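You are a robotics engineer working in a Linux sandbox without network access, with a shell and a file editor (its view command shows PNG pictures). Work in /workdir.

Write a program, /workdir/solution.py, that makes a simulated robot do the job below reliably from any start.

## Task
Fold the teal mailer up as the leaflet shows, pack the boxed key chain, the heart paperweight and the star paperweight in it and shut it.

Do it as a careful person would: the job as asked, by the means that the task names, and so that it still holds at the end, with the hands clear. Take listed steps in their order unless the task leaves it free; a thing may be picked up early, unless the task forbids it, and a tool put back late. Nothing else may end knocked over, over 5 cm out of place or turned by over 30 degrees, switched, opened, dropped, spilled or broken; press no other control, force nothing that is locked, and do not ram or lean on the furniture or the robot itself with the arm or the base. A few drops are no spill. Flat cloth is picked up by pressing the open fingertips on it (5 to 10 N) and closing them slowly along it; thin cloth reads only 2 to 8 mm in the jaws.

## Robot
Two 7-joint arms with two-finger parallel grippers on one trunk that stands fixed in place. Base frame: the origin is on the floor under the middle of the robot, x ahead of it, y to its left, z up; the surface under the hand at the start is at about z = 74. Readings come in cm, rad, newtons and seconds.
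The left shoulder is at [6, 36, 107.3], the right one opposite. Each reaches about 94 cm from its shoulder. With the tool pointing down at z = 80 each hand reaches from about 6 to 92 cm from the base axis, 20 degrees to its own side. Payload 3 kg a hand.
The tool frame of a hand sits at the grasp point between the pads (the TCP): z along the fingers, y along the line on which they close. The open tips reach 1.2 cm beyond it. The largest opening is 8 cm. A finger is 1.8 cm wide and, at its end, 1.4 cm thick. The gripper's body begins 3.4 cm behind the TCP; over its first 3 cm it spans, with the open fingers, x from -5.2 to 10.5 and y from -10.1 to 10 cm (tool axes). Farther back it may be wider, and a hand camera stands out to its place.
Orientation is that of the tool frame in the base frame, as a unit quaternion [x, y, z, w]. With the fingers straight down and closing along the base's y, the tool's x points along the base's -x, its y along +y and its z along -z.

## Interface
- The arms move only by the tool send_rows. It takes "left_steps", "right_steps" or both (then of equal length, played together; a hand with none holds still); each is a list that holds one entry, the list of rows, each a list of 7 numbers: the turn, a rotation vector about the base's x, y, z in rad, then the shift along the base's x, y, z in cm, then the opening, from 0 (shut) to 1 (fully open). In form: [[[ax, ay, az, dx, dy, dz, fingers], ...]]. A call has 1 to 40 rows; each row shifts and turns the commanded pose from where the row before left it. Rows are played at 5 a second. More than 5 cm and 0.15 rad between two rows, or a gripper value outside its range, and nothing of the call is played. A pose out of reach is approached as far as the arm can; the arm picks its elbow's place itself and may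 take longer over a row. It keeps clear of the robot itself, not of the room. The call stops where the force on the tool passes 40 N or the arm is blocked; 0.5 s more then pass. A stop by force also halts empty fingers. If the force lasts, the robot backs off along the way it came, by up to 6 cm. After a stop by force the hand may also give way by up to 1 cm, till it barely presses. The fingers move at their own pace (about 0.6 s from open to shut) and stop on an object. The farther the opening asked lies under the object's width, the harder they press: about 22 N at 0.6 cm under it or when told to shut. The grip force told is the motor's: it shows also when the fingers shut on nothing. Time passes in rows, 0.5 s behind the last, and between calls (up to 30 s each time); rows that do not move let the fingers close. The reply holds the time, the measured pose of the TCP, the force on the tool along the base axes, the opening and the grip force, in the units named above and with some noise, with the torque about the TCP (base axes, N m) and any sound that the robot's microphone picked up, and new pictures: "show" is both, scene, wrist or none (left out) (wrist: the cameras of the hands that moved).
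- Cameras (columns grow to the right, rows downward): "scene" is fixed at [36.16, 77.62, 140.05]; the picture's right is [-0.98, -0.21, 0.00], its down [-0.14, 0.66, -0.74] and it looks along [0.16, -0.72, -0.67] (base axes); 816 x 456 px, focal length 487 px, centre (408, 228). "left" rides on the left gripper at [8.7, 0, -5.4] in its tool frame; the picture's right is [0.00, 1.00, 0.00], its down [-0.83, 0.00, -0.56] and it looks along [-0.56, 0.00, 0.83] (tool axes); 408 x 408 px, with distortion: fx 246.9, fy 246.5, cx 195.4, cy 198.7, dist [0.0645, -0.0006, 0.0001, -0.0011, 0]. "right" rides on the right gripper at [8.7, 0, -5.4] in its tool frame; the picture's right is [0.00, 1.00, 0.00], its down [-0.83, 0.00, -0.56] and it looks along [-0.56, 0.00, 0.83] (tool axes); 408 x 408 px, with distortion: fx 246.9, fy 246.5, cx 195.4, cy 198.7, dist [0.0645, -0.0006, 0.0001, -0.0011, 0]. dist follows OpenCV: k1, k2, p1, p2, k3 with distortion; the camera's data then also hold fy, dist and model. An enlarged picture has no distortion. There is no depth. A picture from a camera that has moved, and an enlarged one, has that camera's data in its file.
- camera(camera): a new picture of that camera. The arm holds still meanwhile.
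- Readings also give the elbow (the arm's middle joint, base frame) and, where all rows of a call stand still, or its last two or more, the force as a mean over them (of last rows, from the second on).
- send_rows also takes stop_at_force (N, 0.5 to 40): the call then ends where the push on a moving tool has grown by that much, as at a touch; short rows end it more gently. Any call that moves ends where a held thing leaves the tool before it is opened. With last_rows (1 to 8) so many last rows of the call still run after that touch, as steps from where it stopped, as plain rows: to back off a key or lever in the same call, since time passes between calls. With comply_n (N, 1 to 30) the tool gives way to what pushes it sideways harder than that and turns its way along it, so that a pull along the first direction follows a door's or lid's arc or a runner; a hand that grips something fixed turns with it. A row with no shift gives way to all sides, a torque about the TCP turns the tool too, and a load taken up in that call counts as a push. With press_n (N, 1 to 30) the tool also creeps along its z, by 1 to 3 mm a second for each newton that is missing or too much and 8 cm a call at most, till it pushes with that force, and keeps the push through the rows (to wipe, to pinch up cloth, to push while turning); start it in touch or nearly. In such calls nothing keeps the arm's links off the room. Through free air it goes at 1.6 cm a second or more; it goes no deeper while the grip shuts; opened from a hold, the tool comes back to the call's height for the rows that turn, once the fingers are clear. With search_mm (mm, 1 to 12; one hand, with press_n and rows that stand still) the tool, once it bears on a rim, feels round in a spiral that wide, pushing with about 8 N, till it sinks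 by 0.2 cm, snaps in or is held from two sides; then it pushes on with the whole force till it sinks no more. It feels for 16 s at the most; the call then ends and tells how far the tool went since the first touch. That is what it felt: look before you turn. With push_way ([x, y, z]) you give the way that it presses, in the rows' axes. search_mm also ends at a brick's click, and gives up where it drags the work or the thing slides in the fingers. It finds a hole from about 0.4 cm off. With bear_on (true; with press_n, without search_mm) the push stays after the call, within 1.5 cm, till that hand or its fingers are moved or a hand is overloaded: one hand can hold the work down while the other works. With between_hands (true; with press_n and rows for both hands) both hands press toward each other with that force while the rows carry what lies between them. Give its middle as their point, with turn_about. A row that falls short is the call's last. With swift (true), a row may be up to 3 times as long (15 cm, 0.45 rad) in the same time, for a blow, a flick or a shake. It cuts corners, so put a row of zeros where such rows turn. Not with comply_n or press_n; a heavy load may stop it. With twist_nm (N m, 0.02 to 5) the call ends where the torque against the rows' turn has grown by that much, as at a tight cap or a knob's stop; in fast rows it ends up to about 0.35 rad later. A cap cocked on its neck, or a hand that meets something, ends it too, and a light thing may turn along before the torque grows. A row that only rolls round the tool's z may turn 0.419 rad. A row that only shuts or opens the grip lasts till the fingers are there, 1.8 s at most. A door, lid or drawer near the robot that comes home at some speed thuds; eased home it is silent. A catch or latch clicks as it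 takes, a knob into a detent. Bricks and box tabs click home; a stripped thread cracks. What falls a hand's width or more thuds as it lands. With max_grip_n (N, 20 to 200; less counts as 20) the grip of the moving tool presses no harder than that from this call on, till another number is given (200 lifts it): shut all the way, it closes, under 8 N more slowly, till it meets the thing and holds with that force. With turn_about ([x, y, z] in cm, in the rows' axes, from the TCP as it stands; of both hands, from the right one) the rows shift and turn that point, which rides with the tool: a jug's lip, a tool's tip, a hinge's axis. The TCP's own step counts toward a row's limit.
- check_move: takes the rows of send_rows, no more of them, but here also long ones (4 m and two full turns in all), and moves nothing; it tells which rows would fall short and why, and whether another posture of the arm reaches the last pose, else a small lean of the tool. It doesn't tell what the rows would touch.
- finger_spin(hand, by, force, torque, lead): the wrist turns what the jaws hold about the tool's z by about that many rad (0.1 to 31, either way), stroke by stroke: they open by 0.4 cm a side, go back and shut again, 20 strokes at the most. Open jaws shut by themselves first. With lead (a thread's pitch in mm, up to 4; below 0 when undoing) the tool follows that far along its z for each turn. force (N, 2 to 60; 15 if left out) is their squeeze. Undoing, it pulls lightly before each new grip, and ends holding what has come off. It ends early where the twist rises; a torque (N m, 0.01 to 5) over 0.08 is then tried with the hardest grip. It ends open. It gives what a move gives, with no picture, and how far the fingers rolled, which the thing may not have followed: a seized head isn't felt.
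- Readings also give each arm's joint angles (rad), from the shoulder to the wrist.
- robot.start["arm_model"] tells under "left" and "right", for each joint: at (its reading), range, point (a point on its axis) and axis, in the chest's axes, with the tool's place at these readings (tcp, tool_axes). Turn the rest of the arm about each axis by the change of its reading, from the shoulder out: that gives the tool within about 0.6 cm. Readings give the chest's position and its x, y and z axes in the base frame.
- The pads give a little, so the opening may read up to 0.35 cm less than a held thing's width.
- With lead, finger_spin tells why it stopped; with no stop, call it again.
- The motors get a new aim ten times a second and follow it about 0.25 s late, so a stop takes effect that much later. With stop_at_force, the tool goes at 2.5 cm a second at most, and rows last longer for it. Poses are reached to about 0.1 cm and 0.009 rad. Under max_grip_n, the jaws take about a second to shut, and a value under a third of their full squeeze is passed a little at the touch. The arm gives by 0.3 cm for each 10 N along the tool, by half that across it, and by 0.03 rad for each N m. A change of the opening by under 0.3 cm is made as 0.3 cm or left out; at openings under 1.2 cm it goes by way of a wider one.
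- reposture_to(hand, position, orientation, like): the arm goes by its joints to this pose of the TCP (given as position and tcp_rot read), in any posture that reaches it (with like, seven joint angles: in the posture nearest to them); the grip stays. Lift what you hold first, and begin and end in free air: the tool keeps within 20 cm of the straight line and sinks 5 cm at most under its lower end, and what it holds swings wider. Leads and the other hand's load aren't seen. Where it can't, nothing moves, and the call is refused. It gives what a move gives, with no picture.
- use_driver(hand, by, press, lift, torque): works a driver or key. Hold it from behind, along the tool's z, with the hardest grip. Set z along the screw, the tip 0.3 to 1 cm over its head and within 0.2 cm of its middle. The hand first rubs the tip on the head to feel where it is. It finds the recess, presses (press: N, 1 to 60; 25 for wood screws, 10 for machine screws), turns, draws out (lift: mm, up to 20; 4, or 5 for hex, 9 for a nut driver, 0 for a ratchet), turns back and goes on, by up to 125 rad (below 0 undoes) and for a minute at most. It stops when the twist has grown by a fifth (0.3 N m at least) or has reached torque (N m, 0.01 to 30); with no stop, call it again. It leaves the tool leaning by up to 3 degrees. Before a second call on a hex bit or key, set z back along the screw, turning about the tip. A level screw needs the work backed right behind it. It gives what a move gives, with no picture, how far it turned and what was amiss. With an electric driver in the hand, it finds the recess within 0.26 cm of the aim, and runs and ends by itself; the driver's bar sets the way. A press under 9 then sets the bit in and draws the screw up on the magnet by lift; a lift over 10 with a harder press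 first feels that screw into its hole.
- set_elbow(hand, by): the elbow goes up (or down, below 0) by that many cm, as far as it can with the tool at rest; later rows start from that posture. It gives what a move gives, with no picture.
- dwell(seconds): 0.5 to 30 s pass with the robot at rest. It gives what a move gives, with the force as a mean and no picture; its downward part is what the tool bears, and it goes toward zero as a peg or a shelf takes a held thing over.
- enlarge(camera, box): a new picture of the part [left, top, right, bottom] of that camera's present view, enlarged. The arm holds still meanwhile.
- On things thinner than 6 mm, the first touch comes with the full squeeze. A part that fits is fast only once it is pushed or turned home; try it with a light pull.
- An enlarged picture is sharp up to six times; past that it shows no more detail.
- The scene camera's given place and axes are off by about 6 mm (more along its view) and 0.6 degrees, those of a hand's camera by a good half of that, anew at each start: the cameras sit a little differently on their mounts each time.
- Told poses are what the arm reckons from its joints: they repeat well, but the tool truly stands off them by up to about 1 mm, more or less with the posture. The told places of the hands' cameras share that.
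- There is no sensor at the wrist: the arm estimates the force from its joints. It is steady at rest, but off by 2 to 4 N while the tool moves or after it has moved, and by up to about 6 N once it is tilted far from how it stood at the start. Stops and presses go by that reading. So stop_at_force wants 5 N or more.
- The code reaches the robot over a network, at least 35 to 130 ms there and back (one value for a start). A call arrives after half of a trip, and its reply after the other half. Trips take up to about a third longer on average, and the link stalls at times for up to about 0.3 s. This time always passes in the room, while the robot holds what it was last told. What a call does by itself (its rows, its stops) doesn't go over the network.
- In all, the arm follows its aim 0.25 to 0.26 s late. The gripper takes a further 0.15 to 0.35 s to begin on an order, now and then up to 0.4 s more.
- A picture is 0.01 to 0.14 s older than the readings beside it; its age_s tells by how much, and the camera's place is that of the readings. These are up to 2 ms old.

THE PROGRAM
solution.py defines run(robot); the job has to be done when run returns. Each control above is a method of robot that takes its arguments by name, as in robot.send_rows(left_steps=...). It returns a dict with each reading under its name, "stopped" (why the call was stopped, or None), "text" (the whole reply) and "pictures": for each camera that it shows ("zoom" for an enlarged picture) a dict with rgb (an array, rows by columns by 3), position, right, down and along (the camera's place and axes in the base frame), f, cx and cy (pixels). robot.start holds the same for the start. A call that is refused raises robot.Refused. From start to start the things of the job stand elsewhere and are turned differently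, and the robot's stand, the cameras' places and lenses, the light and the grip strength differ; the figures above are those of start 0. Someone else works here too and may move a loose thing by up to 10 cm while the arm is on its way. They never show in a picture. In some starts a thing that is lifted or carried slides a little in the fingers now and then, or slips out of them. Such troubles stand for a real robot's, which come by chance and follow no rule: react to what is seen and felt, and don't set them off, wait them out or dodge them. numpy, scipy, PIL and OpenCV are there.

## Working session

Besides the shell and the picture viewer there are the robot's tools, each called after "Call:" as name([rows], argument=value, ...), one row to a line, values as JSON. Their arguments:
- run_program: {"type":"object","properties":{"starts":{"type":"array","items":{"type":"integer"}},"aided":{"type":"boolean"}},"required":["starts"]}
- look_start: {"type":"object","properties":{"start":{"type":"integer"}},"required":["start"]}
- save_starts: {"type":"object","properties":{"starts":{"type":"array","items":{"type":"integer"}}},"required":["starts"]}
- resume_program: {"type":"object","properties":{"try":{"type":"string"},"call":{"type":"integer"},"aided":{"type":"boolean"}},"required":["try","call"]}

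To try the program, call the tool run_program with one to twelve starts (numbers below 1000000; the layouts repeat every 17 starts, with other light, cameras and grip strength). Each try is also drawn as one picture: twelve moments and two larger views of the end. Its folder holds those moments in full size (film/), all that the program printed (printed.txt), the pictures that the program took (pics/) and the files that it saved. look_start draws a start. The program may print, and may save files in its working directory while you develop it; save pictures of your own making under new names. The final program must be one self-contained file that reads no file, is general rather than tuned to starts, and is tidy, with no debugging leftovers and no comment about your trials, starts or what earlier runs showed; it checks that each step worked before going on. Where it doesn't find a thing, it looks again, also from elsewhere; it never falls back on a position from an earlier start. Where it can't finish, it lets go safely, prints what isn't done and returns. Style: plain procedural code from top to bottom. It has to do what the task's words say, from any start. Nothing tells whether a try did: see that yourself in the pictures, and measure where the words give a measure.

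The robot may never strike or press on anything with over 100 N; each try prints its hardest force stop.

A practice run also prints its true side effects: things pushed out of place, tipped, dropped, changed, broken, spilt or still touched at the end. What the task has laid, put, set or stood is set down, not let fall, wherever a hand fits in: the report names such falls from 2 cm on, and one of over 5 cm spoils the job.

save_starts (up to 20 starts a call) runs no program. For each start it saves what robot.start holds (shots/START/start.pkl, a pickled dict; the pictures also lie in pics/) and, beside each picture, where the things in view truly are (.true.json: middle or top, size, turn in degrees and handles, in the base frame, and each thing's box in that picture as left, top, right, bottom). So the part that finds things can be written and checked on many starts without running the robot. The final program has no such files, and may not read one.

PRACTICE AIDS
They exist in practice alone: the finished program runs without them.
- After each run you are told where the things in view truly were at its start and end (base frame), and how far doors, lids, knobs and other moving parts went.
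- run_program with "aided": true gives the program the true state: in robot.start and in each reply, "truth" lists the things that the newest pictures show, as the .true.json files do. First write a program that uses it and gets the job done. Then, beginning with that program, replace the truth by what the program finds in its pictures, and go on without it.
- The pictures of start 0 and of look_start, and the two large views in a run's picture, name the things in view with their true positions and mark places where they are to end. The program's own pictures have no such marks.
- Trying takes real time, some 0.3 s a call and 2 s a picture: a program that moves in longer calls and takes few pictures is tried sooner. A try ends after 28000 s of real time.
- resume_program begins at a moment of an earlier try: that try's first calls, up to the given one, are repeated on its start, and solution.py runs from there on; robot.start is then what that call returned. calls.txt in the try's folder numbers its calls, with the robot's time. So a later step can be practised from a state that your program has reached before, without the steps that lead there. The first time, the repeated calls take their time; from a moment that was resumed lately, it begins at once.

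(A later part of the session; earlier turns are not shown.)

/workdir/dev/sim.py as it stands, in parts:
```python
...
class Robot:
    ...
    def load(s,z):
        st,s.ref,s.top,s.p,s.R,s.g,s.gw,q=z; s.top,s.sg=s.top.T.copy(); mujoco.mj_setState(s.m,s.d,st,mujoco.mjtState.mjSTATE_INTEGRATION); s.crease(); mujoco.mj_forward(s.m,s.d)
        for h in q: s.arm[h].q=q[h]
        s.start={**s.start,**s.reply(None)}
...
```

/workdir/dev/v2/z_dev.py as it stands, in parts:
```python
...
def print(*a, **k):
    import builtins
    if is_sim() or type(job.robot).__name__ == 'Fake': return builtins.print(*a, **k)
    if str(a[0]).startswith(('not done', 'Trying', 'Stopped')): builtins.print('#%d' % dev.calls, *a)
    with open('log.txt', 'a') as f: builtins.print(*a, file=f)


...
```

Call:
run_program(starts=[30,33,35,37,40,43], aided=true)

```text
start 30: the program ran to its end; ended at 671 s after 379 calls; force stops 0; side effects: none; picture: runs/057_start30/film.png
truly, at the start (base frame, cm): teal mailer middle [52.1, 20.6, 74.1], turned -86.0 degrees; boxed key chain middle [48.9, -23.9, 74.8], turned 123.0 degrees; teal mailer inside top [52.5, 20.7, 74.3], turned -86.0 degrees; heart paperweight middle [74.1, -6.2, 74.8], turned -45.0 degrees; star paperweight middle [53.3, -10.7, 74.8], turned 24.0 degrees; teal mailer right inner wall middle [53.5, -0.7, 74.1], turned to 0.0 degrees (shut 90.0, open 0.0); teal mailer back wall middle [61.9, 21.3, 74.1], turned to -0.0 degrees (shut 90.0, open 0.0); teal mailer front wall middle [42.4, 20.0, 74.1], turned to 0.0 degrees (shut 90.0, open 0.0); teal mailer left outer wall middle [51.3, 34.1, 74.1], turned to 0.0 degrees (shut 90.0, open 0.0); teal mailer left back ear middle [61.0, 33.5, 74.1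], turned to 0.0 degrees (shut 90.0, open 0.0); teal mailer left front ear middle [41.7, 32.3, 74.1], turned to -0.0 degrees (shut 90.0, open 0.0); teal mailer right outer wall middle [53.0, 7.2, 74.1], turned to -0.0 degrees (shut 90.0, open 0.0); teal mailer left wall top middle [51.0, 38.1, 74.1], turned to 0.0 degrees (shut 90.0, open 0.0); teal mailer right wall top middle [53.3, 3.2, 74.1], turned to 0.0 degrees (shut 90.0, open 0.0); teal mailer right back ear middle [62.6, 9.0, 74.1], turned to 0.0 degrees (shut 90.0, open 0.0); teal mailer right front ear middle [43.3, 7.8, 74.1], turned to -0.0 degrees (shut 90.0, open 0.0)
truly, at the end (base frame, cm): teal mailer middle [48.1, 9.9, 74.1], turned -89.0 degrees; boxed key chain middle [48.5, 13.6, 75.1], turned 91.0 degrees; teal mailer inside top [48.5, 9.9, 74.3], turned -89.0 degrees; heart paperweight middle [45.6, 6.6, 75.1], turned 0.0 degrees; star paperweight middle [50.4, 5.7, 75.1], turned 38.0 degrees; teal mailer left wall top middle [47.9, 19.4, 81.5], turned to 88.2 degrees (shut 90.0, open 0.0); teal mailer right wall top middle [48.2, 0.4, 81.5], turned to 86.2 degrees (shut 90.0, open 0.0); teal mailer right outer wall middle [48.2, 0.1, 77.8], turned to 89.6 degrees (shut 90.0, open 0.0); teal mailer left outer wall middle [47.9, 19.8, 77.8], turned to 89.6 degrees (shut 90.0, open 0.0); teal mailer left lid wing middle [48.0, 18.4, 78.6], turned to 94.6 degrees (shut 90.0, open 0.0); teal mailer left inner wall middle [48.0, 19.1, 77.9], turned to 91.2 degrees (shut 90.0, open 0.0); teal mailer right inner wall middle [48.2, 0.8, 77.9], turned to 93.2 degrees (shut 90.0, open 0.0); teal mailer right lid wing middle [48.2, 1.5, 78.6], turned to 95.9 degrees (shut 90.0, open 0.0); teal mailer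 right back ear middle [51.5, 0.4, 77.6], turned to 89.6 degrees (shut 90.0, open 0.0); teal mailer lid middle [48.1, 9.9, 81.3], turned to 90.4 degrees (shut 90.0, open 0.0); teal mailer tuck flap middle [42.2, 9.8, 77.8], turned to 89.3 degrees (shut 90.0, open 0.0)
truly, parts that move: teal mailer right inner wall turns from 90 (shut) to 0 (open) degrees: 0 at the start, 0 to 118.2 on the way, 93.2 at the end; teal mailer back wall turns from 90 (shut) to 0 (open) degrees: -0 at the start, -0.6 to 136.1 on the way, 91 at the end; teal mailer front wall turns from 90 (shut) to 0 (open) degrees: 0 at the start, 0 to 159.8 on the way, 89.3 at the end; teal mailer left outer wall turns from 90 (shut) to 0 (open) degrees: 0 at the start, -0.1 to 90.4 on the way, 89.6 at the end; teal mailer left back ear turns from 90 (shut) to 0 (open) degrees: 0 at the start, -2.3 to 172 on the way, 90 at the end; teal mailer left front ear turns from 90 (shut) to 0 (open) degrees: -0 at the start, -69.1 to 162.2 on the way, 89.5 at the end; teal mailer right outer wall turns from 90 (shut) to 0 (open) degrees: -0 at the start, -2.3 to 90.4 on the way, 89.6 at the end; teal mailer left wall top turns from 90 (shut) to 0 (open) degrees: 0 at the start, 0 to 98.4 on the way, 88.2 at the end
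#281 Trying again, as the boxed key chain is not in the jaws.

start 33: the program ran to its end; ended at 647 s after 377 calls; force stops 0; side effects: none; picture: runs/057_start33/film.png
truly, at the start (base frame, cm): teal mailer middle [47.7, 18.1, 74.1], turned -97.0 degrees; boxed key chain middle [43.8, -17.2, 74.8], turned -28.0 degrees; teal mailer inside top [48.1, 18.0, 74.3], turned -97.0 degrees; heart paperweight middle [59.8, -4.0, 74.8], turned 58.0 degrees; star paperweight middle [68.2, -5.9, 74.8], turned -126.0 degrees; teal mailer left outer wall middle [49.3, 31.5, 74.1], turned to 0.0 degrees (shut 90.0, open 0.0); teal mailer back wall middle [57.4, 16.9, 74.1], turned to -0.0 degrees (shut 90.0, open 0.0); teal mailer left back ear middle [58.7, 29.1, 74.1], turned to 0.0 degrees (shut 90.0, open 0.0); teal mailer front wall middle [38.0, 19.2, 74.1], turned to 0.0 degrees (shut 90.0, open 0.0); teal mailer left wall top middle [49.7, 35.5, 74.1], turned to 0.0 degrees (shut 90.0, open 0.0); teal mailer left front ear middle [39.5, 31.4, 74.1], turned to -0.0 degrees (shut 90.0, open 0.0); teal mailer left inner wall middle [50.2, 39.4, 74.1], turned to 0.0 degrees (shut 90.0, open 0.0); teal mailer right outer wall middle [46.1, 4.7, 74.1], turned to -0.0 degrees (shut 90.0, open 0.0); teal mailer lid middle [67.0, 15.8, 74.1], turned to -0.0 degrees (shut 90.0, open 0.0); teal mailer right back ear middle [55.8, 4.8, 74.1], turned to 0.0 degrees (shut 90.0, open 0.0); teal mailer left lid wing middle [68.3, 27.2, 74.1], turned to 0.0 degrees (shut 90.0, open 0.0)
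truly, at the end (base frame, cm): teal mailer middle [47.6, 10.5, 74.1], turned -89.0 degrees; boxed key chain middle [48.1, 14.4, 75.1], turned -88.0 degrees; teal mailer inside top [48.0, 10.5, 74.3], turned -89.0 degrees; heart paperweight middle [45.3, 7.1, 75.1], turned -1.0 degrees; star paperweight middle [50.2, 5.2, 75.1], turned -150.0 degrees; teal mailer left wall top middle [47.5, 20.0, 81.4], turned to 91.6 degrees (shut 90.0, open 0.0); teal mailer right wall top middle [47.8, 1.0, 81.5], turned to 84.2 degrees (shut 90.0, open 0.0); teal mailer left outer wall middle [47.5, 20.3, 77.8], turned to 89.6 degrees (shut 90.0, open 0.0); teal mailer left lid wing middle [47.5, 18.9, 78.7], turned to 95.9 degrees (shut 90.0, open 0.0); teal mailer right outer wall middle [47.8, 0.6, 77.8], turned to 89.7 degrees (shut 90.0, open 0.0); teal mailer right lid wing middle [47.8, 2.0, 78.7], turned to 95.1 degrees (shut 90.0, open 0.0); teal mailer right inner wall middle [47.8, 1.3, 77.9], turned to 95.2 degrees (shut 90.0, open 0.0); teal mailer right back ear middle [51.1, 1.0, 77.6], turned to 89.6 degrees (shut 90.0, open 0.0); teal mailer lid middle [47.7, 10.5, 81.4], turned to 89.2 degrees (shut 90.0, open 0.0); teal mailer tuck flap middle [41.7, 10.4, 78.1], turned to 90.5 degrees (shut 90.0, open 0.0); teal mailer front wall middle [41.4, 10.4, 77.8], turned to 89.3 degrees (shut 90.0, open 0.0)
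truly, parts that move: teal mailer left outer wall turns from 90 (shut) to 0 (open) degrees: 0 at the start, -0.2 to 90.3 on the way, 89.6 at the end; teal mailer back wall turns from 90 (shut) to 0 (open) degrees: -0 at the start, -0.7 to 135.2 on the way, 91 at the end; teal mailer left back ear turns from 90 (shut) to 0 (open) degrees: 0 at the start, -1.3 to 172 on the way, 90 at the end; teal mailer front wall turns from 90 (shut) to 0 (open) degrees: 0 at the start, 0 to 159.8 on the way, 89.3 at the end; teal mailer left wall top turns from 90 (shut) to 0 (open) degrees: 0 at the start, 0 to 98.8 on the way, 91.6 at the end; teal mailer left front ear turns from 90 (shut) to 0 (open) degrees: -0 at the start, -68.8 to 158.7 on the way, 89.5 at the end; teal mailer left inner wall turns from 90 (shut) to 0 (open) degrees: 0 at the start, 0 to 119.4 on the way, 87.8 at the end; teal mailer right outer wall turns from 90 (shut) to 0 (open) degrees: -0 at the start, -2.9 to 90.3 on the way, 89.7 at the end

start 35: the program ran to its end; ended at 675 s after 385 calls; force stops 0; side effects: none; picture: runs/057_start35/film.png
truly, at the start (base frame, cm): teal mailer middle [51.5, 18.1, 74.1], turned -8.0 degrees; boxed key chain middle [46.5, -13.8, 74.8], turned -92.0 degrees; teal mailer inside top [51.6, 18.5, 74.3], turned -8.0 degrees; heart paperweight middle [61.6, -6.4, 74.8], turned 138.0 degrees; star paperweight middle [37.0, -19.1, 74.8], turned -179.0 degrees; teal mailer back wall middle [52.9, 27.8, 74.1], turned to -0.0 degrees (shut 90.0, open 0.0); teal mailer front wall middle [50.2, 8.4, 74.1], turned to 0.0 degrees (shut 90.0, open 0.0); teal mailer right outer wall middle [64.9, 16.2, 74.1], turned to 0.0 degrees (shut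 90.0, open 0.0); teal mailer right back ear middle [65.0, 26.0, 74.1], turned to 0.0 degrees (shut 90.0, open 0.0); teal mailer left outer wall middle [38.1, 20.0, 74.1], turned to -0.0 degrees (shut 90.0, open 0.0); teal mailer left back ear middle [40.7, 29.4, 74.1], turned to 0.0 degrees (shut 90.0, open 0.0); teal mailer lid middle [54.2, 37.4, 74.1], turned to -0.0 degrees (shut 90.0, open 0.0); teal mailer right wall top middle [68.8, 15.7, 74.1], turned to 0.0 degrees (shut 90.0, open 0.0); teal mailer right front ear middle [62.3, 6.8, 74.1], turned to -0.0 degrees (shut 90.0, open 0.0); teal mailer left front ear middle [38.0, 10.2, 74.1], turned to -0.0 degrees (shut 90.0, open 0.0); teal mailer left wall top middle [34.2, 20.5, 74.1], turned to 0.0 degrees (shut 90.0, open 0.0)
truly, at the end (base frame, cm): teal mailer middle [47.6, 9.6, 74.1], turned -91.0 degrees; boxed key chain middle [48.0, 13.2, 75.1], turned -93.0 degrees; teal mailer inside top [48.0, 9.6, 74.3], turned -91.0 degrees; heart paperweight middle [45.0, 6.3, 75.1], turned 178.0 degrees; star paperweight middle [50.0, 5.0, 75.1], turned -180.0 degrees; teal mailer left wall top middle [47.8, 19.1, 81.5], turned to 86.4 degrees (shut 90.0, open 0.0); teal mailer right wall top middle [47.4, 0.1, 81.5], turned to 86.8 degrees (shut 90.0, open 0.0); teal mailer right outer wall middle [47.4, -0.2, 77.8], turned to 89.6 degrees (shut 90.0, open 0.0); teal mailer left outer wall middle [47.8, 19.5, 77.8], turned to 89.7 degrees (shut 90.0, open 0.0); teal mailer right lid wing middle [47.4, 1.2, 78.7], turned to 95.3 degrees (shut 90.0, open 0.0); teal mailer right inner wall middle [47.4, 0.5, 77.9], turned to 92.7 degrees (shut 90.0, open 0.0); teal mailer left lid wing middle [47.8, 18.1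, 78.7], turned to 94.1 degrees (shut 90.0, open 0.0); teal mailer left inner wall middle [47.8, 18.8, 77.9], turned to 93.0 degrees (shut 90.0, open 0.0); teal mailer lid middle [47.6, 9.6, 81.4], turned to 89.3 degrees (shut 90.0, open 0.0); teal mailer tuck flap middle [41.7, 9.7, 78.1], turned to 90.4 degrees (shut 90.0, open 0.0); teal mailer front wall middle [41.4, 9.8, 77.8], turned to 89.3 degrees (shut 90.0, open 0.0)
truly, parts that move: teal mailer back wall turns from 90 (shut) to 0 (open) degrees: -0 at the start, -0.6 to 137.4 on the way, 91 at the end; teal mailer front wall turns from 90 (shut) to 0 (open) degrees: 0 at the start, 0 to 159.7 on the way, 89.3 at the end; teal mailer right outer wall turns from 90 (shut) to 0 (open) degrees: 0 at the start, -1.5 to 90.3 on the way, 89.6 at the end; teal mailer right back ear turns from 90 (shut) to 0 (open) degrees: 0 at the start, -4.2 to 172 on the way, 89.6 at the end; teal mailer left outer wall turns from 90 (shut) to 0 (open) degrees: -0 at the start, -0.1 to 90.3 on the way, 89.7 at the end; teal mailer left back ear turns from 90 (shut) to 0 (open) degrees: 0 at the start, -4.2 to 172 on the way, 90 at the end; teal mailer lid turns from 90 (shut) to 0 (open) degrees: -0 at the start, -97.9 to 89.3 on the way, 89.3 at the end; teal mailer right wall top turns from 90 (shut) to 0 (open) degrees: 0 at the start, -0.7 to 98.3 on the way, 86.8 at the end

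start 37: the program ran to its end; ended at 670 s after 377 calls; force stops 0; side effects: none; picture: runs/057_start37/film.png
truly, at the start (base frame, cm): teal mailer middle [58.3, 14.6, 74.1], turned -5.0 degrees; boxed key chain middle [39.7, -19.4, 74.8], turned -108.0 degrees; teal mailer inside top [58.3, 15.0, 74.3], turned -5.0 degrees; heart paperweight middle [44.6, -5.2, 74.8], turned -130.0 degrees; star paperweight middle [56.8, -10.5, 74.8], turned 30.0 degrees; teal mailer left outer wall middle [44.9, 15.7, 74.1], turned to 0.0 degrees (shut 90.0, open 0.0); teal mailer left back ear middle [46.9, 25.3, 74.1], turned to 0.0 degrees (shut 90.0, open 0.0); teal mailer left wall top middle [40.9, 16.1, 74.1], turned to 0.0 degrees (shut 90.0, open 0.0); teal mailer back wall middle [59.1, 24.4, 74.1], turned to -0.0 degrees (shut 90.0, open 0.0); teal mailer left front ear middle [45.3, 6.0, 74.1], turned to -0.0 degrees (shut 90.0, open 0.0); teal mailer left inner wall middle [37.0, 16.4, 74.1], turned to 0.0 degrees (shut 90.0, open 0.0); teal mailer front wall middle [57.5, 4.8, 74.1], turned to 0.0 degrees (shut 90.0, open 0.0); blue t-shirt middle [76.3, -46.1, 76.2], its own corners (two of the hem, then the upper outer ends) [[75.7, -43.0, 74.1], [73.8, -45.3, 74.2], [79.0, -51.1, 74.1], [67.6, -44.5, 74.6]], the middle of its top edge [84.3, -44.8, 75.2], 25% lying open; teal mailer left lid wing middle [48.6, 34.9, 74.1], turned to 0.0 degrees (shut 90.0, open 0.0); teal mailer lid middle [60.0, 34.0, 74.1], turned to -0.0 degrees (shut 90.0, open 0.0); teal mailer right outer wall middle [71.8, 13.4, 74.1], turned to 0.0 degrees (shut 90.0, open 0.0)
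truly, at the end (base frame, cm): teal mailer middle [47.9, 9.9, 74.1], turned -89.0 degrees; boxed key chain middle [48.2, 14.0, 75.1], turned -89.0 degrees; teal mailer inside top [48.3, 9.9, 74.3], turned -89.0 degrees; heart paperweight middle [45.5, 7.1, 75.1], turned -132.0 degrees; star paperweight middle [50.3, 6.0, 75.1], turned 40.0 degrees; teal mailer left wall top middle [47.8, 19.4, 81.5], turned to 88.3 degrees (shut 90.0, open 0.0); teal mailer right wall top middle [48.0, 0.4, 81.5], turned to 86.0 degrees (shut 90.0, open 0.0); teal mailer right outer wall middle [48.0, 0.0, 77.8], turned to 89.6 degrees (shut 90.0, open 0.0); teal mailer left outer wall middle [47.8, 19.7, 77.8], turned to 89.6 degrees (shut 90.0, open 0.0); teal mailer left lid wing middle [47.8, 18.3, 78.7], turned to 95.6 degrees (shut 90.0, open 0.0); teal mailer right lid wing middle [48.0, 1.4, 78.7], turned to 95.1 degrees (shut 90.0, open 0.0); teal mailer right inner wall middle [48.0, 0.8, 77.9], turned to 93.4 degrees (shut 90.0, open 0.0); teal mailer right back ear middle [51.3, 0.4, 77.6], turned to 89.6 degrees (shut 90.0, open 0.0); teal mailer lid middle [47.9, 9.9, 81.4], turned to 89.4 degrees (shut 90.0, open 0.0); teal mailer tuck flap middle [42.0, 9.8, 78.1], turned to 90.3 degrees (shut 90.0, open 0.0); teal mailer front wall middle [41.7, 9.8, 77.8], turned to 89.3 degrees (shut 90.0, open 0.0)
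truly, parts that move: teal mailer left outer wall turns from 90 (shut) to 0 (open) degrees: 0 at the start, -0.2 to 90.3 on the way, 89.6 at the end; teal mailer left back ear turns from 90 (shut) to 0 (open) degrees: 0 at the start, 0 to 172 on the way, 90 at the end; teal mailer left wall top turns from 90 (shut) to 0 (open) degrees: 0 at the start, -0.1 to 98 on the way, 88.3 at the end; teal mailer back wall turns from 90 (shut) to 0 (open) degrees: -0 at the start, -0.6 to 133.3 on the way, 91 at the end; teal mailer left front ear turns from 90 (shut) to 0 (open) degrees: -0 at the start, -68.1 to 159.8 on the way, 89.5 at the end; teal mailer left inner wall turns from 90 (shut) to 0 (open) degrees: 0 at the start, -0.1 to 119.3 on the way, 91.2 at the end; teal mailer front wall turns from 90 (shut) to 0 (open) degrees: 0 at the start, 0 to 159.6 on the way, 89.3 at the end; teal mailer left lid wing turns from 90 (shut) to 0 (open) degrees: 0 at the start, -28.1 to 167.8 on the way, 95.6 at the end

start 40: the program ran to its end; ended at 689 s after 418 calls; force stops 0; side effects: none; picture: runs/057_start40/film.png
truly, at the start (base frame, cm): teal mailer middle [57.3, -5.0, 74.1], turned 26.0 degrees; boxed key chain middle [41.7, -26.7, 74.8], turned 171.0 degrees; teal mailer inside top [57.1, -4.6, 74.3], turned 26.0 degrees; heart paperweight middle [37.4, -42.0, 74.8], turned -122.0 degrees; star paperweight middle [56.9, -31.2, 74.8], turned 171.0 degrees; teal mailer left back ear middle [42.0, -1.8, 74.1], turned to 0.0 degrees (shut 90.0, open 0.0); teal mailer back wall middle [52.9, 3.8, 74.1], turned to -0.0 degrees (shut 90.0, open 0.0); teal mailer left outer wall middle [45.2, -11.0, 74.1], turned to 0.0 degrees (shut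 90.0, open 0.0); teal mailer left wall top middle [41.6, -12.8, 74.1], turned to 0.0 degrees (shut 90.0, open 0.0); teal mailer left lid wing middle [38.4, 7.3, 74.1], turned to 0.0 degrees (shut 90.0, open 0.0); teal mailer lid middle [48.6, 12.4, 74.1], turned to -0.0 degrees (shut 90.0, open 0.0); teal mailer left inner wall middle [38.1, -14.5, 74.1], turned to 0.0 degrees (shut 90.0, open 0.0); teal mailer left front ear middle [50.6, -19.1, 74.1], turned to -0.0 degrees (shut 90.0, open 0.0); teal mailer front wall middle [61.6, -13.8, 74.1], turned to 0.0 degrees (shut 90.0, open 0.0); teal mailer right back ear middle [63.9, 9.1, 74.1], turned to 0.0 degrees (shut 90.0, open 0.0); teal mailer right outer wall middle [69.3, 1.0, 74.1], turned to 0.0 degrees (shut 90.0, open 0.0)
truly, at the end (base frame, cm): teal mailer middle [48.0, 10.0, 74.1], turned -89.0 degrees; boxed key chain middle [48.3, 13.8, 75.1], turned 90.0 degrees; teal mailer inside top [48.4, 10.0, 74.3], turned -89.0 degrees; heart paperweight middle [45.4, 6.8, 75.1], turned -179.0 degrees; star paperweight middle [50.2, 5.5, 75.1], turned 179.0 degrees; teal mailer left wall top middle [47.9, 19.5, 81.5], turned to 85.7 degrees (shut 90.0, open 0.0); teal mailer right wall top middle [48.2, 0.5, 81.5], turned to 85.7 degrees (shut 90.0, open 0.0); teal mailer right outer wall middle [48.2, 0.2, 77.8], turned to 89.6 degrees (shut 90.0, open 0.0); teal mailer left outer wall middle [47.9, 19.9, 77.8], turned to 89.7 degrees (shut 90.0, open 0.0); teal mailer right lid wing middle [48.2, 1.6, 78.7], turned to 95.2 degrees (shut 90.0, open 0.0); teal mailer right inner wall middle [48.2, 0.9, 77.9], turned to 93.7 degrees (shut 90.0, open 0.0); teal mailer left lid wing middle [47.9, 18.5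, 78.7], turned to 94.0 degrees (shut 90.0, open 0.0); teal mailer left inner wall middle [47.9, 19.2, 77.9], turned to 93.7 degrees (shut 90.0, open 0.0); teal mailer lid middle [48.0, 10.0, 81.4], turned to 89.4 degrees (shut 90.0, open 0.0); teal mailer tuck flap middle [42.1, 9.9, 78.0], turned to 90.2 degrees (shut 90.0, open 0.0); teal mailer front wall middle [41.8, 9.9, 77.8], turned to 89.3 degrees (shut 90.0, open 0.0)
truly, parts that move: teal mailer left back ear turns from 90 (shut) to 0 (open) degrees: 0 at the start, -2 to 172 on the way, 89.6 at the end; teal mailer back wall turns from 90 (shut) to 0 (open) degrees: -0 at the start, -0.7 to 135.9 on the way, 91 at the end; teal mailer left outer wall turns from 90 (shut) to 0 (open) degrees: 0 at the start, -0.1 to 90.3 on the way, 89.7 at the end; teal mailer left wall top turns from 90 (shut) to 0 (open) degrees: 0 at the start, 0 to 98 on the way, 85.7 at the end; teal mailer left lid wing turns from 90 (shut) to 0 (open) degrees: 0 at the start, -29 to 168.6 on the way, 94 at the end; teal mailer lid turns from 90 (shut) to 0 (open) degrees: -0 at the start, -97 to 89.5 on the way, 89.4 at the end; teal mailer left inner wall turns from 90 (shut) to 0 (open) degrees: 0 at the start, 0 to 117.6 on the way, 93.7 at the end; teal mailer left front ear turns from 90 (shut) to 0 (open) degrees: -0 at the start, -66.9 to 159.6 on the way, 89.5 at the end
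#316 Trying again, as stopped in row 4 (right hand): the force on the tool changed by as much as was asked; the commanded pose now lies on the row's line, as far along as the tool got.
#357 Trying again, as the star paperweight has slipped from the jaws.

start 43: the program ran to its end; ended at 706 s after 398 calls; force stops 0; side effects: none; picture: runs/057_start43/film.png
truly, at the start (base frame, cm): teal mailer middle [56.5, 16.8, 74.1], turned 1.0 degrees; boxed key chain middle [43.6, -11.7, 74.8], turned -73.0 degrees; teal mailer inside top [56.5, 17.2, 74.3], turned 1.0 degrees; heart paperweight middle [42.2, -21.9, 74.8], turned 13.0 degrees; star paperweight middle [63.8, -19.7, 74.8], turned 103.0 degrees; teal mailer right back ear middle [68.7, 26.6, 74.1], turned to 0.0 degrees (shut 90.0, open 0.0); teal mailer back wall middle [56.4, 26.6, 74.1], turned to -0.0 degrees (shut 90.0, open 0.0); teal mailer right outer wall middle [70.0, 17.0, 74.1], turned to 0.0 degrees (shut 90.0, open 0.0); teal mailer right wall top middle [74.0, 17.0, 74.1], turned to 0.0 degrees (shut 90.0, open 0.0); teal mailer right lid wing middle [67.7, 36.4, 74.1], turned to 0.0 degrees (shut 90.0, open 0.0); teal mailer lid middle [56.3, 36.3, 74.1], turned to -0.0 degrees (shut 90.0, open 0.0); teal mailer right inner wall middle [77.9, 17.1, 74.1], turned to 0.0 degrees (shut 90.0, open 0.0); teal mailer right front ear middle [68.9, 7.3, 74.1], turned to -0.0 degrees (shut 90.0, open 0.0); teal mailer front wall middle [56.6, 7.0, 74.1], turned to 0.0 degrees (shut 90.0, open 0.0); teal mailer left back ear middle [44.1, 26.4, 74.1], turned to 0.0 degrees (shut 90.0, open 0.0); teal mailer left outer wall middle [43.0, 16.7, 74.1], turned to 0.0 degrees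 (shut 90.0, open 0.0)
truly, at the end (base frame, cm): teal mailer middle [47.8, 9.7, 74.1], turned -91.0 degrees; boxed key chain middle [48.1, 13.7, 75.1], turned -91.0 degrees; teal mailer inside top [48.2, 9.7, 74.3], turned -91.0 degrees; heart paperweight middle [45.3, 6.6, 75.1], turned 0.0 degrees; star paperweight middle [50.1, 5.3, 75.1], turned 113.0 degrees; teal mailer right wall top middle [47.7, 0.2, 81.5], turned to 86.8 degrees (shut 90.0, open 0.0); teal mailer left wall top middle [47.9, 19.3, 81.5], turned to 87.1 degrees (shut 90.0, open 0.0); teal mailer right outer wall middle [47.7, -0.1, 77.8], turned to 89.6 degrees (shut 90.0, open 0.0); teal mailer right lid wing middle [47.8, 1.2, 78.7], turned to 93.8 degrees (shut 90.0, open 0.0); teal mailer right inner wall middle [47.7, 0.6, 77.9], turned to 92.6 degrees (shut 90.0, open 0.0); teal mailer left outer wall middle [47.9, 19.6, 77.8], turned to 89.6 degrees (shut 90.0, open 0.0); teal mailer left lid wing middle [47.9, 18.3, 78.7], turned to 93.3 degrees (shut 90.0, open 0.0); teal mailer left inner wall middle [47.9, 18.9, 77.9], turned to 92.3 degrees (shut 90.0, open 0.0); teal mailer lid middle [47.8, 9.7, 81.4], turned to 89.5 degrees (shut 90.0, open 0.0); teal mailer tuck flap middle [41.9, 9.8, 78.0], turned to 90.1 degrees (shut 90.0, open 0.0); teal mailer front wall middle [41.6, 9.8, 77.8], turned to 89.3 degrees (shut 90.0, open 0.0)
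truly, parts that move: teal mailer right back ear turns from 90 (shut) to 0 (open) degrees: 0 at the start, -1.9 to 172 on the way, 89.9 at the end; teal mailer back wall turns from 90 (shut) to 0 (open) degrees: -0 at the start, -0.6 to 135.8 on the way, 91 at the end; teal mailer right outer wall turns from 90 (shut) to 0 (open) degrees: 0 at the start, -2.6 to 90.4 on the way, 89.6 at the end; teal mailer right wall top turns from 90 (shut) to 0 (open) degrees: 0 at the start, -0.3 to 98.3 on the way, 86.8 at the end; teal mailer right lid wing turns from 90 (shut) to 0 (open) degrees: 0 at the start, 0 to 166.2 on the way, 93.8 at the end; teal mailer lid turns from 90 (shut) to 0 (open) degrees: -0 at the start, -96.8 to 89.6 on the way, 89.5 at the end; teal mailer right inner wall turns from 90 (shut) to 0 (open) degrees: 0 at the start, 0 to 114.8 on the way, 92.6 at the end; teal mailer right front ear turns from 90 (shut) to 0 (open) degrees: -0 at the start, -68.1 to 163 on the way, 89.5 at the end
#322 Trying again, as the heart paperweight has slipped from the jaws.
```

```bash
cd /workdir; cp -r dev/v2 tmp/v2_057; for s in 30 33 35 37 40 43; do echo == $s; grep -E "stopped in|out of reach|Trying|scan|heard|seated|squeezed: .*[lr]t|pressed|home|holds|42:|66:|covered|shut" runs/057_start$s/log.txt | sed 's/; the commanded.*//; s/ |  | / | /' | cut -c1-120 | tr '\n' '~' | sed 's/~    covered/ cov/g; s/~    heard: click, click/ CC/g' | tr '~' '\n' | grep -A100 -m1 -E "squeezed" ; done
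```

```text
== 30
#172 301 squeezed: d -0.4,0.5,0.1 0/0 | lt72 li108 | L 4,-2,4 w1.57 R 2,-3,12 w0.65  CC
#176 305 seated: d -0.3,0.5,0.2 0/0 | lt80 li101 | L -0,-1,1 w1.51 R 2,-3,12 w0.65 
#178 309 home: d -0.3,0.5,0.1 0/0 | lt89 li91 | L -0,-7,21 w3.23 R 2,-3,11 w0.65 
#185 323 holds: d -0.0,0.4,0.1 0/0 | L 0,2,13 w0.29 R 2,-4,12 w0.65 
    right hand out of reach, approached as far as the arm can: row 5 (row 5: the arm would meet the other arm; short by 
    right hand out of reach, approached as far as the arm can: row 1 (row 1: the arm would meet the other arm; short by 
#221 384 seated: d 0.1,0.1,0.2 0/0 | rt79 ri101 | L 3,-1,15 w0.29 R -3,-1,2 w1.51  CC
#225 390 pressed: d 0.1,0.1,0.1 0/0 | rt81 ri99 | L 2,-1,15 w0.29 R 2,-1,11 w0.96 
#227 394 home: d 0.1,0.1,0.1 0/0 | rt88 ri92 | L 2,-0,14 w0.29 R 1,-5,18 w3.17 
#238 427 wing squeezed: d -0.1,0.2,0.3 1/1 | lt88 lid-51 rw167 | L -0,-1,12 w0.29 R 4,-4,-4 w1.15 
    scan ('wing', 1) 60 gain 2.4
#245 441 holds: d 0.2,0.1,0.2 0/1 | lid-53 | L -1,-1,12 w0.29 R 1,-2,8 w0.29 
    scan ('wing', -1) 60 gain 2.1 cov 0.0
Trying again, as the boxed key chain is not in the jaws. cov 0.0 cov 47.0 cov 64.6 cov 79.2
#360 629 holds: d 0.0,-0.1,0.1 -1/0 | L -4,-2,20 w7.00 R -1,-1,-1 w7.96 
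#366 644 42: d 0.0,-0.1,0.1 -1/0 | lid47 tuck114 rt86 | L -4,-1,19 w7.00 R 2,-8,0 w5.12 
#368 646 66: d 0.1,-0.0,0.1 0/0 | lid64 tuck113 | L -4,-1,19 w7.00 R 1,-6,-1 w5.16 
    stopped in row 4 (right hand): the held thing left the tool
#374 658 pressed: d 0.1,-0.0,0.1 0/0 | lid90 | L -3,-1,26 w7.00 R 1,-3,-2 w5.05 
#377 667 shut: d 0.1,-0.0,0.1 0/0 | L -1,-1,0 w7.00 R -1,-1,-2 w5.05 
The mailer is folded, packed and shut.
== 33
#181 310 squeezed: d -0.1,0.5,0.2 -2/0 | lt70 li110 | L 6,4,-1 w1.58 R -1,3,17 w0.56  CC
#185 314 seated: d -0.1,0.5,0.2 -2/0 | lt80 li100 | L 0,-0,4 w1.52 R -0,3,15 w0.56 
#187 318 home: d -0.1,0.5,0.1 -2/0 | lt89 li91 | L 1,-7,23 w3.23 R -4,4,14 w0.56 
#194 329 holds: d 0.0,0.1,0.1 -1/0 | L 5,3,14 w0.26 R -2,-1,15 w0.56 
    right hand out of reach, approached as far as the arm can: row 5 (row 5: the arm would meet the other arm; short by 
    right hand out of reach, approached as far as the arm can: row 1 (row 1: the arm would meet the other arm; short by 
#230 384 seated: d -0.0,0.1,0.2 0/0 | rt76 ri104 | L 3,1,17 w0.26 R -7,-1,-0 w1.45 
    stopped in row 10 (right hand): the held thing left the tool
#236 393 pressed: d -0.0,0.0,0.1 0/0 | L 4,0,12 w0.26 R 5,-7,31 w0.92  CC
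#242 401 home: d -0.0,0.0,0.1 0/0 | L 2,1,13 w0.26 R 0,-2,16 w3.20 
#260 447 holds: d 0.1,-0.0,0.2 0/0 | lid-54 | L 2,-0,12 w0.26 R -0,0,12 w0.26  cov 0.0 cov 47.2 cov 65.6 cov 79.6
#361 609 holds: d -0.0,-0.1,0.1 -0/0 | lt91 li89 | L 1,-0,23 w7.00 R -0,1,1 w7.99 
#367 623 42: d -0.0,-0.2,0.1 -0/0 | lid45 tuck114 | L 3,2,21 w6.96 R -4,-2,3 w5.08 
#369 626 66: d -0.0,-0.1,0.1 -0/0 | lid63 tuck112 | L 2,2,21 w6.96 R -3,-3,4 w5.12 
#372 634 pressed: d -0.0,-0.2,0.1 -0/0 | li88 tuck90 | L 2,2,21 w6.96 R -1,1,1 w5.05 
#375 644 shut: d -0.0,-0.2,0.1 -0/0 | L 1,1,1 w7.00 R -1,1,0 w5.05 
The mailer is folded, packed and shut.
== 35
#196 341 squeezed: d -0.3,0.7,0.1 -2/0 | rw2 lt72 li108 | L 0,-1,3 w1.57 R -2,2,12 w0.59  CC
#200 346 seated: d -0.2,0.7,0.2 -1/0 | lt80 li100 | L 1,-2,-1 w1.53 R 2,0,12 w0.59 
#202 350 home: d -0.2,0.7,0.1 -2/0 | lt89 li91 | L -0,-5,20 w3.22 R -1,2,11 w0.59 
#209 364 holds: d -0.1,0.3,0.1 0/0 | L 0,3,17 w0.29 R -1,-3,11 w0.59 
#241 418 squeezed: d 0.0,-0.1,0.2 0/0 | rt71 ri109 | L -0,0,16 w0.29 R -2,-2,0 w1.58 
#245 422 seated: d 0.0,-0.0,0.3 0/1 | rt79 ri102 | L 0,1,14 w0.29 R -3,-3,-1 w1.51  CC
#249 427 pressed: d 0.0,-0.0,0.1 0/0 | rt81 ri100 | L -0,3,12 w0.29 R 7,-3,11 w0.95 
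#251 432 home: d 0.0,-0.0,0.1 0/0 | rt89 ri91 | L -2,2,13 w0.29 R 2,-6,19 w3.15 
#269 476 holds: d 0.2,-0.0,0.2 0/1 | lid-56 | L -0,2,9 w0.29 R 2,-5,13 w0.29  cov 0.0 cov 46.3 cov 63.2 cov 76.5
#369 636 holds: d 0.2,-0.1,0.1 -0/0 | L -2,3,20 w7.00 R -0,-0,-1 w7.99 
#375 651 42: d 0.2,-0.1,0.1 -0/0 | lid45 tuck115 | L -2,2,19 w7.00 R 4,-5,1 w5.20 
#377 654 66: d 0.2,-0.0,0.1 1/0 | lid62 | L -2,2,20 w7.00 R 2,-4,2 w5.06 
#380 663 pressed: d 0.4,-0.5,0.1 -2/0 | lid89 ri93 | L -5,4,13 w7.00 R 1,0,-0 w5.09 
#383 672 shut: d 0.5,-0.5,0.1 -1/0 | L -1,1,0 w7.00 R -0,-1,0 w5.09 
The mailer is folded, packed and shut.
== 37
#190 336 squeezed: d -0.1,0.3,0.2 0/0 | lt72 li109 | L 4,-1,-1 w1.58 R -0,-0,12 w0.66  CC
#194 340 seated: d -0.1,0.4,0.2 0/0 | lt80 li100 | L 3,1,2 w1.52 R -0,-0,12 w0.66 
#196 344 home: d -0.1,0.4,0.1 0/0 | lt90 li90 | L -0,-7,19 w3.23 R -0,0,12 w0.66 
#203 357 holds: d 0.1,0.3,0.1 0/0 | L -2,1,12 w0.30 R 1,-3,12 w0.66 
    right hand out of reach, approached as far as the arm can: row 5 (row 5: the arm would meet the other arm; short by 
    right hand out of reach, approached as far as the arm can: row 1 (row 1: the arm would meet the other arm; short by  CC
#239 414 seated: d 0.2,0.1,0.2 0/0 | rt80 ri100 | L -2,-0,14 w0.30 R -2,-4,2 w1.49 
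#241 418 home: d 0.2,0.1,0.1 0/0 | rt88 ri92 | L -1,1,12 w0.30 R -1,-4,20 w3.20 
#259 463 holds: d 0.3,0.1,0.2 0/1 | lid-53 | L -0,0,10 w0.26 R 0,-2,10 w0.26 
    scan ('wing', -1) 60 gain 2.3 cov 0.0 cov 45.7 cov 62.1 cov 75.1
#361 631 holds: d 0.2,0.0,0.1 -0/0 | L -1,-0,21 w7.00 R -1,-1,-1 w7.95 
#367 646 42: d 0.2,0.0,0.1 -0/0 | lid45 tuck115 | L -0,-0,21 w6.96 R 1,-4,1 w5.18 
#369 649 66: d 0.2,0.0,0.1 -0/0 | lid63 | L -0,0,20 w6.96 R 2,-4,4 w5.12 
#372 658 pressed: d 0.2,0.0,0.1 -0/0 | tuck90 | L -0,0,20 w6.96 R 0,0,-1 w5.02 
#375 667 shut: d 0.2,0.0,0.1 -0/0 | L -0,-0,1 w7.00 R -1,0,-0 w5.02 
The mailer is folded, packed and shut.
== 40
#193 326 squeezed: d -0.1,0.5,0.1 -2/0 | li108 lt72 | L -0,-1,1 w1.57 R 1,1,15 w0.56  CC
#197 330 seated: d -0.1,0.5,0.2 -2/0 | li100 lt80 | L -1,-0,3 w1.54 R 1,2,13 w0.56 
#199 334 home: d -0.2,0.5,0.1 -2/0 | li91 lt89 F88 | L -0,-3,20 w3.22 R 2,1,13 w0.56 
#206 346 holds: d 0.1,0.1,0.1 -1/0 | L 2,1,16 w0.28 R -2,1,12 w0.56 
    right hand out of reach, approached as far as the arm can: row 5 (row 5: the arm would meet the other arm; short by 
    right hand out of reach, approached as far as the arm can: row 1 (row 1: the arm would meet the other arm; short by  CC
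#242 399 seated: d 0.1,0.1,0.2 0/0 | rt80 ri100 | L 1,-2,15 w0.28 R 0,-1,1 w1.47 
#244 403 home: d 0.1,0.1,0.1 0/0 | B89 rt87 ri93 | L 0,-1,14 w0.28 R 2,-3,17 w3.18 
#262 446 holds: d 0.4,0.1,0.2 0/0 | L 1,1,12 w0.28 R 1,-1,12 w0.28  cov 0.0 cov 46.5
    stopped in row 4 (right hand): the force on the tool changed by as much as was asked
Trying again, as stopped in row 4 (right hand): the force on the tool changed by as much as was asked cov 46.8 cov 63.0
    stopped in row 7 (right hand): the held thing left the tool
Trying again, as the star paperweight has slipped from the jaws. cov 62.5 cov 75.7
#399 650 holds: d 0.2,-0.1,0.1 0/0 | L -2,-3,21 w7.00 R 1,1,-1 w7.98 
#405 664 42: d 0.4,-0.1,0.1 0/0 | lid46 tuck115 | L -2,-0,13 w6.96 R -2,-2,4 w5.14 
#407 666 66: d 0.4,-0.0,0.1 0/0 | lid62 | L -2,-0,14 w7.00 R -1,-3,6 w5.21 
    stopped in row 4 (right hand): the held thing left the tool
#413 677 pressed: d 0.5,-0.1,0.1 0/0 | lid90 tuck90 | L -3,-2,17 w7.00 R -2,2,2 w5.11 
#416 686 shut: d 0.5,-0.1,0.1 0/0 | L -1,-1,-2 w7.00 R -0,-0,-0 w5.11 
The mailer is folded, packed and shut.
== 43
#190 339 squeezed: d -0.3,0.5,0.1 -2/0 | lt71 li109 | L 3,-1,2 w1.59 R 2,-4,15 w0.60  CC
#194 344 seated: d -0.2,0.5,0.2 -1/0 | lt80 li100 | L 0,-2,3 w1.53 R 2,-4,15 w0.60 
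#196 348 home: d -0.2,0.5,0.1 -1/0 | lt90 li90 | L 2,-8,22 w3.23 R 1,-4,15 w0.60 
#203 362 holds: d 0.1,0.3,0.1 0/0 | rw2 | L 3,2,9 w0.29 R 1,-5,17 w0.62 
    right hand out of reach, approached as far as the arm can: row 5 (row 5: the arm would meet the other arm; short by 
    right hand out of reach, approached as far as the arm can: row 1 (row 1: the arm would meet the other arm; short by  CC
#239 420 seated: d 0.3,-0.0,0.1 0/0 | rt80 ri100 | L -1,-3,17 w0.29 R -0,1,1 w1.48 
#241 424 home: d 0.3,-0.0,0.1 0/0 | lt88 B89 rt88 ri92 | L -1,-0,16 w0.29 R 2,-5,21 w3.18 
#259 469 holds: d 0.4,0.1,0.2 0/1 | lid-54 | L -3,-1,11 w0.28 R 1,-3,10 w0.29  cov 0.1 cov 47.5
    stopped in row 5 (right hand): the held thing left the tool
Trying again, as the heart paperweight has slipped from the jaws. cov 47.4 cov 63.8 cov 77.8
#382 667 holds: d 0.3,-0.1,0.1 -0/0 | L 0,-1,20 w6.98 R -1,-1,-0 w8.00 
#388 682 42: d 0.4,-0.1,0.1 -0/0 | lid46 tuck115 | L -0,-1,20 w6.94 R -1,-3,0 w5.16 
#390 685 66: d 0.4,-0.1,0.1 -0/0 | lid63 | L -1,-2,21 w6.93 R 2,-5,3 w5.09 
#393 694 pressed: d 0.4,-0.3,0.1 -1/0 | lid90 tuck90 | L 0,-1,19 w6.97 R 1,-1,2 w5.05 
#396 703 shut: d 0.5,-0.3,0.1 -1/0 | L 0,-1,0 w6.97 R 0,-0,-1 w5.06 
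The mailer is folded, packed and shut.
```

View /workdir/runs/057_start40/film.png

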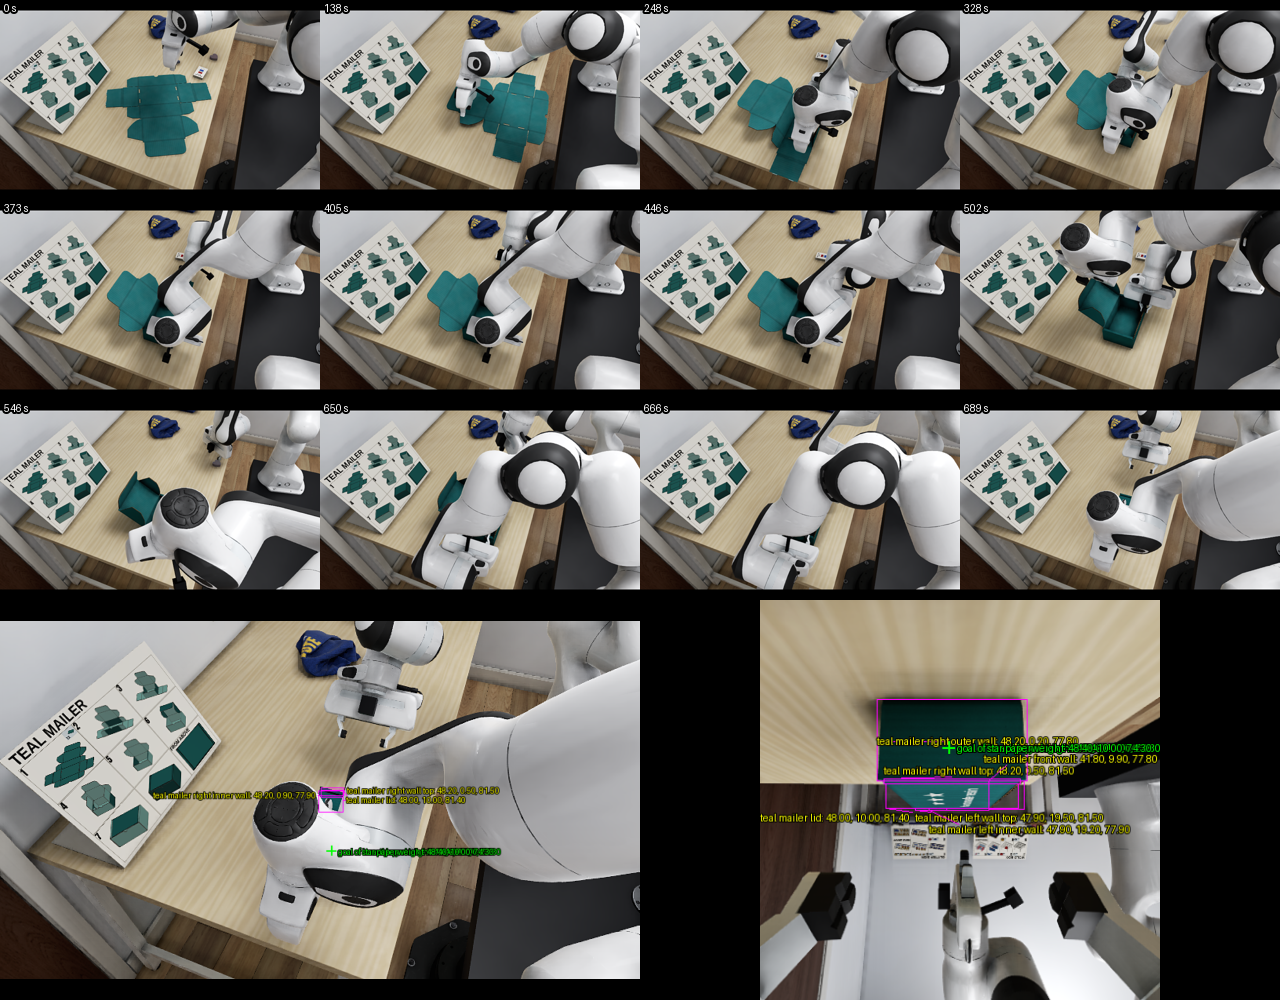

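```bash
cd /workdir; for s in 30 33 35 37; do echo == $s; grep -A7 "out of reach" runs/057_start$s/log.txt | head -9 | cut -c1-170 | sed 's/right hand out of reach, approached as far as the arm can//'; done; grep -n "arms" dev/sim.py | cut -c1-420; python - <<'E'
import pickle,glob,numpy as np
for s in (30,33,35,37,40,43):
    for f in sorted(glob.glob('/workdir/runs/057_start%d/view*.pkl'%s)):
        side,pic,rd,st,_,c=pickle.load(open(f,'rb'))
        if st['angle']['outer',1]==45: print(s,c,'Lelbow',rd['left_elbow'],'Lpos',rd['left_position'],np.round(rd['left_joint angles'],2),'Relbow',rd['right_elbow'])
E
```

```text
== 30
    : row 5 (row 5: the arm would meet the other arm; short by 0.1 cm and 0.052 rad)
#215 378 leant: d -0.0,0.1,0.2 0/0 | rfe90 ri55 | L 2,-1,16 w0.29 R -1,-1,0 w4.35 
    : row 1 (row 1: the arm would meet the other arm; short by 0.4 cm and 0.07 rad)
#217 379 squeezed: d -0.0,0.1,0.2 0/0 | ri57 | L 2,-1,16 w0.29 R -0,-0,1 w3.76 
#219 381 upright: d 0.1,0.1,0.2 0/0 | rt62 ri118 | L 3,-1,15 w0.29 R -2,-0,-1 w0.89 
#221 384 seated: d 0.1,0.1,0.2 0/0 | rt79 ri101 | L 3,-1,15 w0.29 R -3,-1,2 w1.51 
    heard: click, click
#223 388 loose: d 0.1,0.1,0.2 0/0 | B89 | L 2,-1,15 w0.29 R 0,-0,-1 w0.96 
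#225 390 pressed: d 0.1,0.1,0.1 0/0 | rt81 ri99 | L 2,-1,15 w0.29 R 2,-1,11 w0.96 
== 33
    : row 5 (row 5: the arm would meet the other arm; short by 0.1 cm and 0.07 rad)
#224 379 leant: d -0.1,0.0,0.2 0/0 | ri58 | L 1,-1,16 w0.26 R -3,1,1 w4.22 
    : row 1 (row 1: the arm would meet the other arm; short by 0.2 cm and 0.07 rad)
#226 380 squeezed: d -0.1,0.0,0.2 0/0 | rbe90 | L 1,-1,16 w0.26 R -3,0,2 w3.83 
#228 383 upright: d -0.0,0.0,0.2 0/0 | F88 rt60 ri120 | L 3,1,15 w0.26 R -5,0,0 w0.86 
#230 384 seated: d -0.0,0.1,0.2 0/0 | rt76 ri104 | L 3,1,17 w0.26 R -7,-1,-0 w1.45 
    stopped in row 10 (right hand): the held thing left the tool; the commanded pose is now the measured one
#234 391 loose: d -0.0,0.0,0.2 0/0 |  | L 5,-1,12 w0.26 R 1,1,1 w0.92 
#236 393 pressed: d -0.0,0.0,0.1 0/0 |  | L 4,0,12 w0.26 R 5,-7,31 w0.92 
== 35
== 37
    : row 5 (row 5: the arm would meet the other arm; short by 0.1 cm and 0.07 rad)
#233 408 leant: d 0.2,0.1,0.2 0/0 | ri53 | L -0,-2,14 w0.30 R -3,-0,2 w4.26 
    : row 1 (row 1: the arm would meet the other arm; short by 0.3 cm and 0.07 rad)
#235 410 squeezed: d 0.2,0.1,0.2 0/0 | ri56 | L 0,-1,13 w0.30 R -4,-1,1 w3.80 
#237 412 upright: d 0.1,0.1,0.2 0/0 | B88 rbe90 rfe90 rt60 ri119 | L -2,-2,12 w0.30 R 2,0,-2 w0.89 
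    heard: click, click
#239 414 seated: d 0.2,0.1,0.2 0/0 | rt80 ri100 | L -2,-0,14 w0.30 R -2,-4,2 w1.49 
#241 418 home: d 0.2,0.1,0.1 0/0 | rt88 ri92 | L -1,1,12 w0.30 R -1,-4,20 w3.20 
#243 420 off: d 0.2,0.1,0.2 0/0 |  | L -4,-1,12 w0.30 R 0,0,-1 w3.20 
135:        s.low('arms',(np.linalg.norm(l[:,None,:3]-r[None,:,:3],axis=2)-l[:,None,3]-r[None,:,3]).min())
30 207 Lelbow [20.72, 31.7, 136.2] Lpos [41.72, 16.38, 80.51] [ 0.09  0.24  0.37  2.62  1.53  0.4  -2.61] Relbow [-0.4, -23.99, 136.99]
33 216 Lelbow [17.6, 25.39, 136.0] Lpos [41.62, 16.63, 80.44] [ 1.03  0.27 -0.57  2.63  1.63  0.61 -2.62] Relbow [12.21, -46.3, 137.71]
35 231 Lelbow [25.49, 48.48, 130.29] Lpos [41.64, 16.51, 80.53] [ 2.25 -0.65 -2.04  2.79  0.16 -0.06 -1.65] Relbow [0.01, -25.11, 137.5]
37 225 Lelbow [20.71, 31.4, 136.12] Lpos [41.69, 16.28, 80.4] [ 0.13  0.24  0.33  2.62  1.54  0.41 -2.62] Relbow [-0.6, -24.21, 137.0]
40 228 Lelbow [14.11, 19.2, 134.1] Lpos [41.66, 16.61, 80.48] [ 1.52  0.44 -1.04  2.63  1.72  0.83 -2.59] Relbow [2.4, -29.99, 139.2]
43 225 Lelbow [20.5, 31.31, 136.21] Lpos [41.63, 16.3, 80.47] [ 0.15  0.24  0.31  2.62  1.54  0.42 -2.61] Relbow [-0.52, -24.2, 137.09]
```

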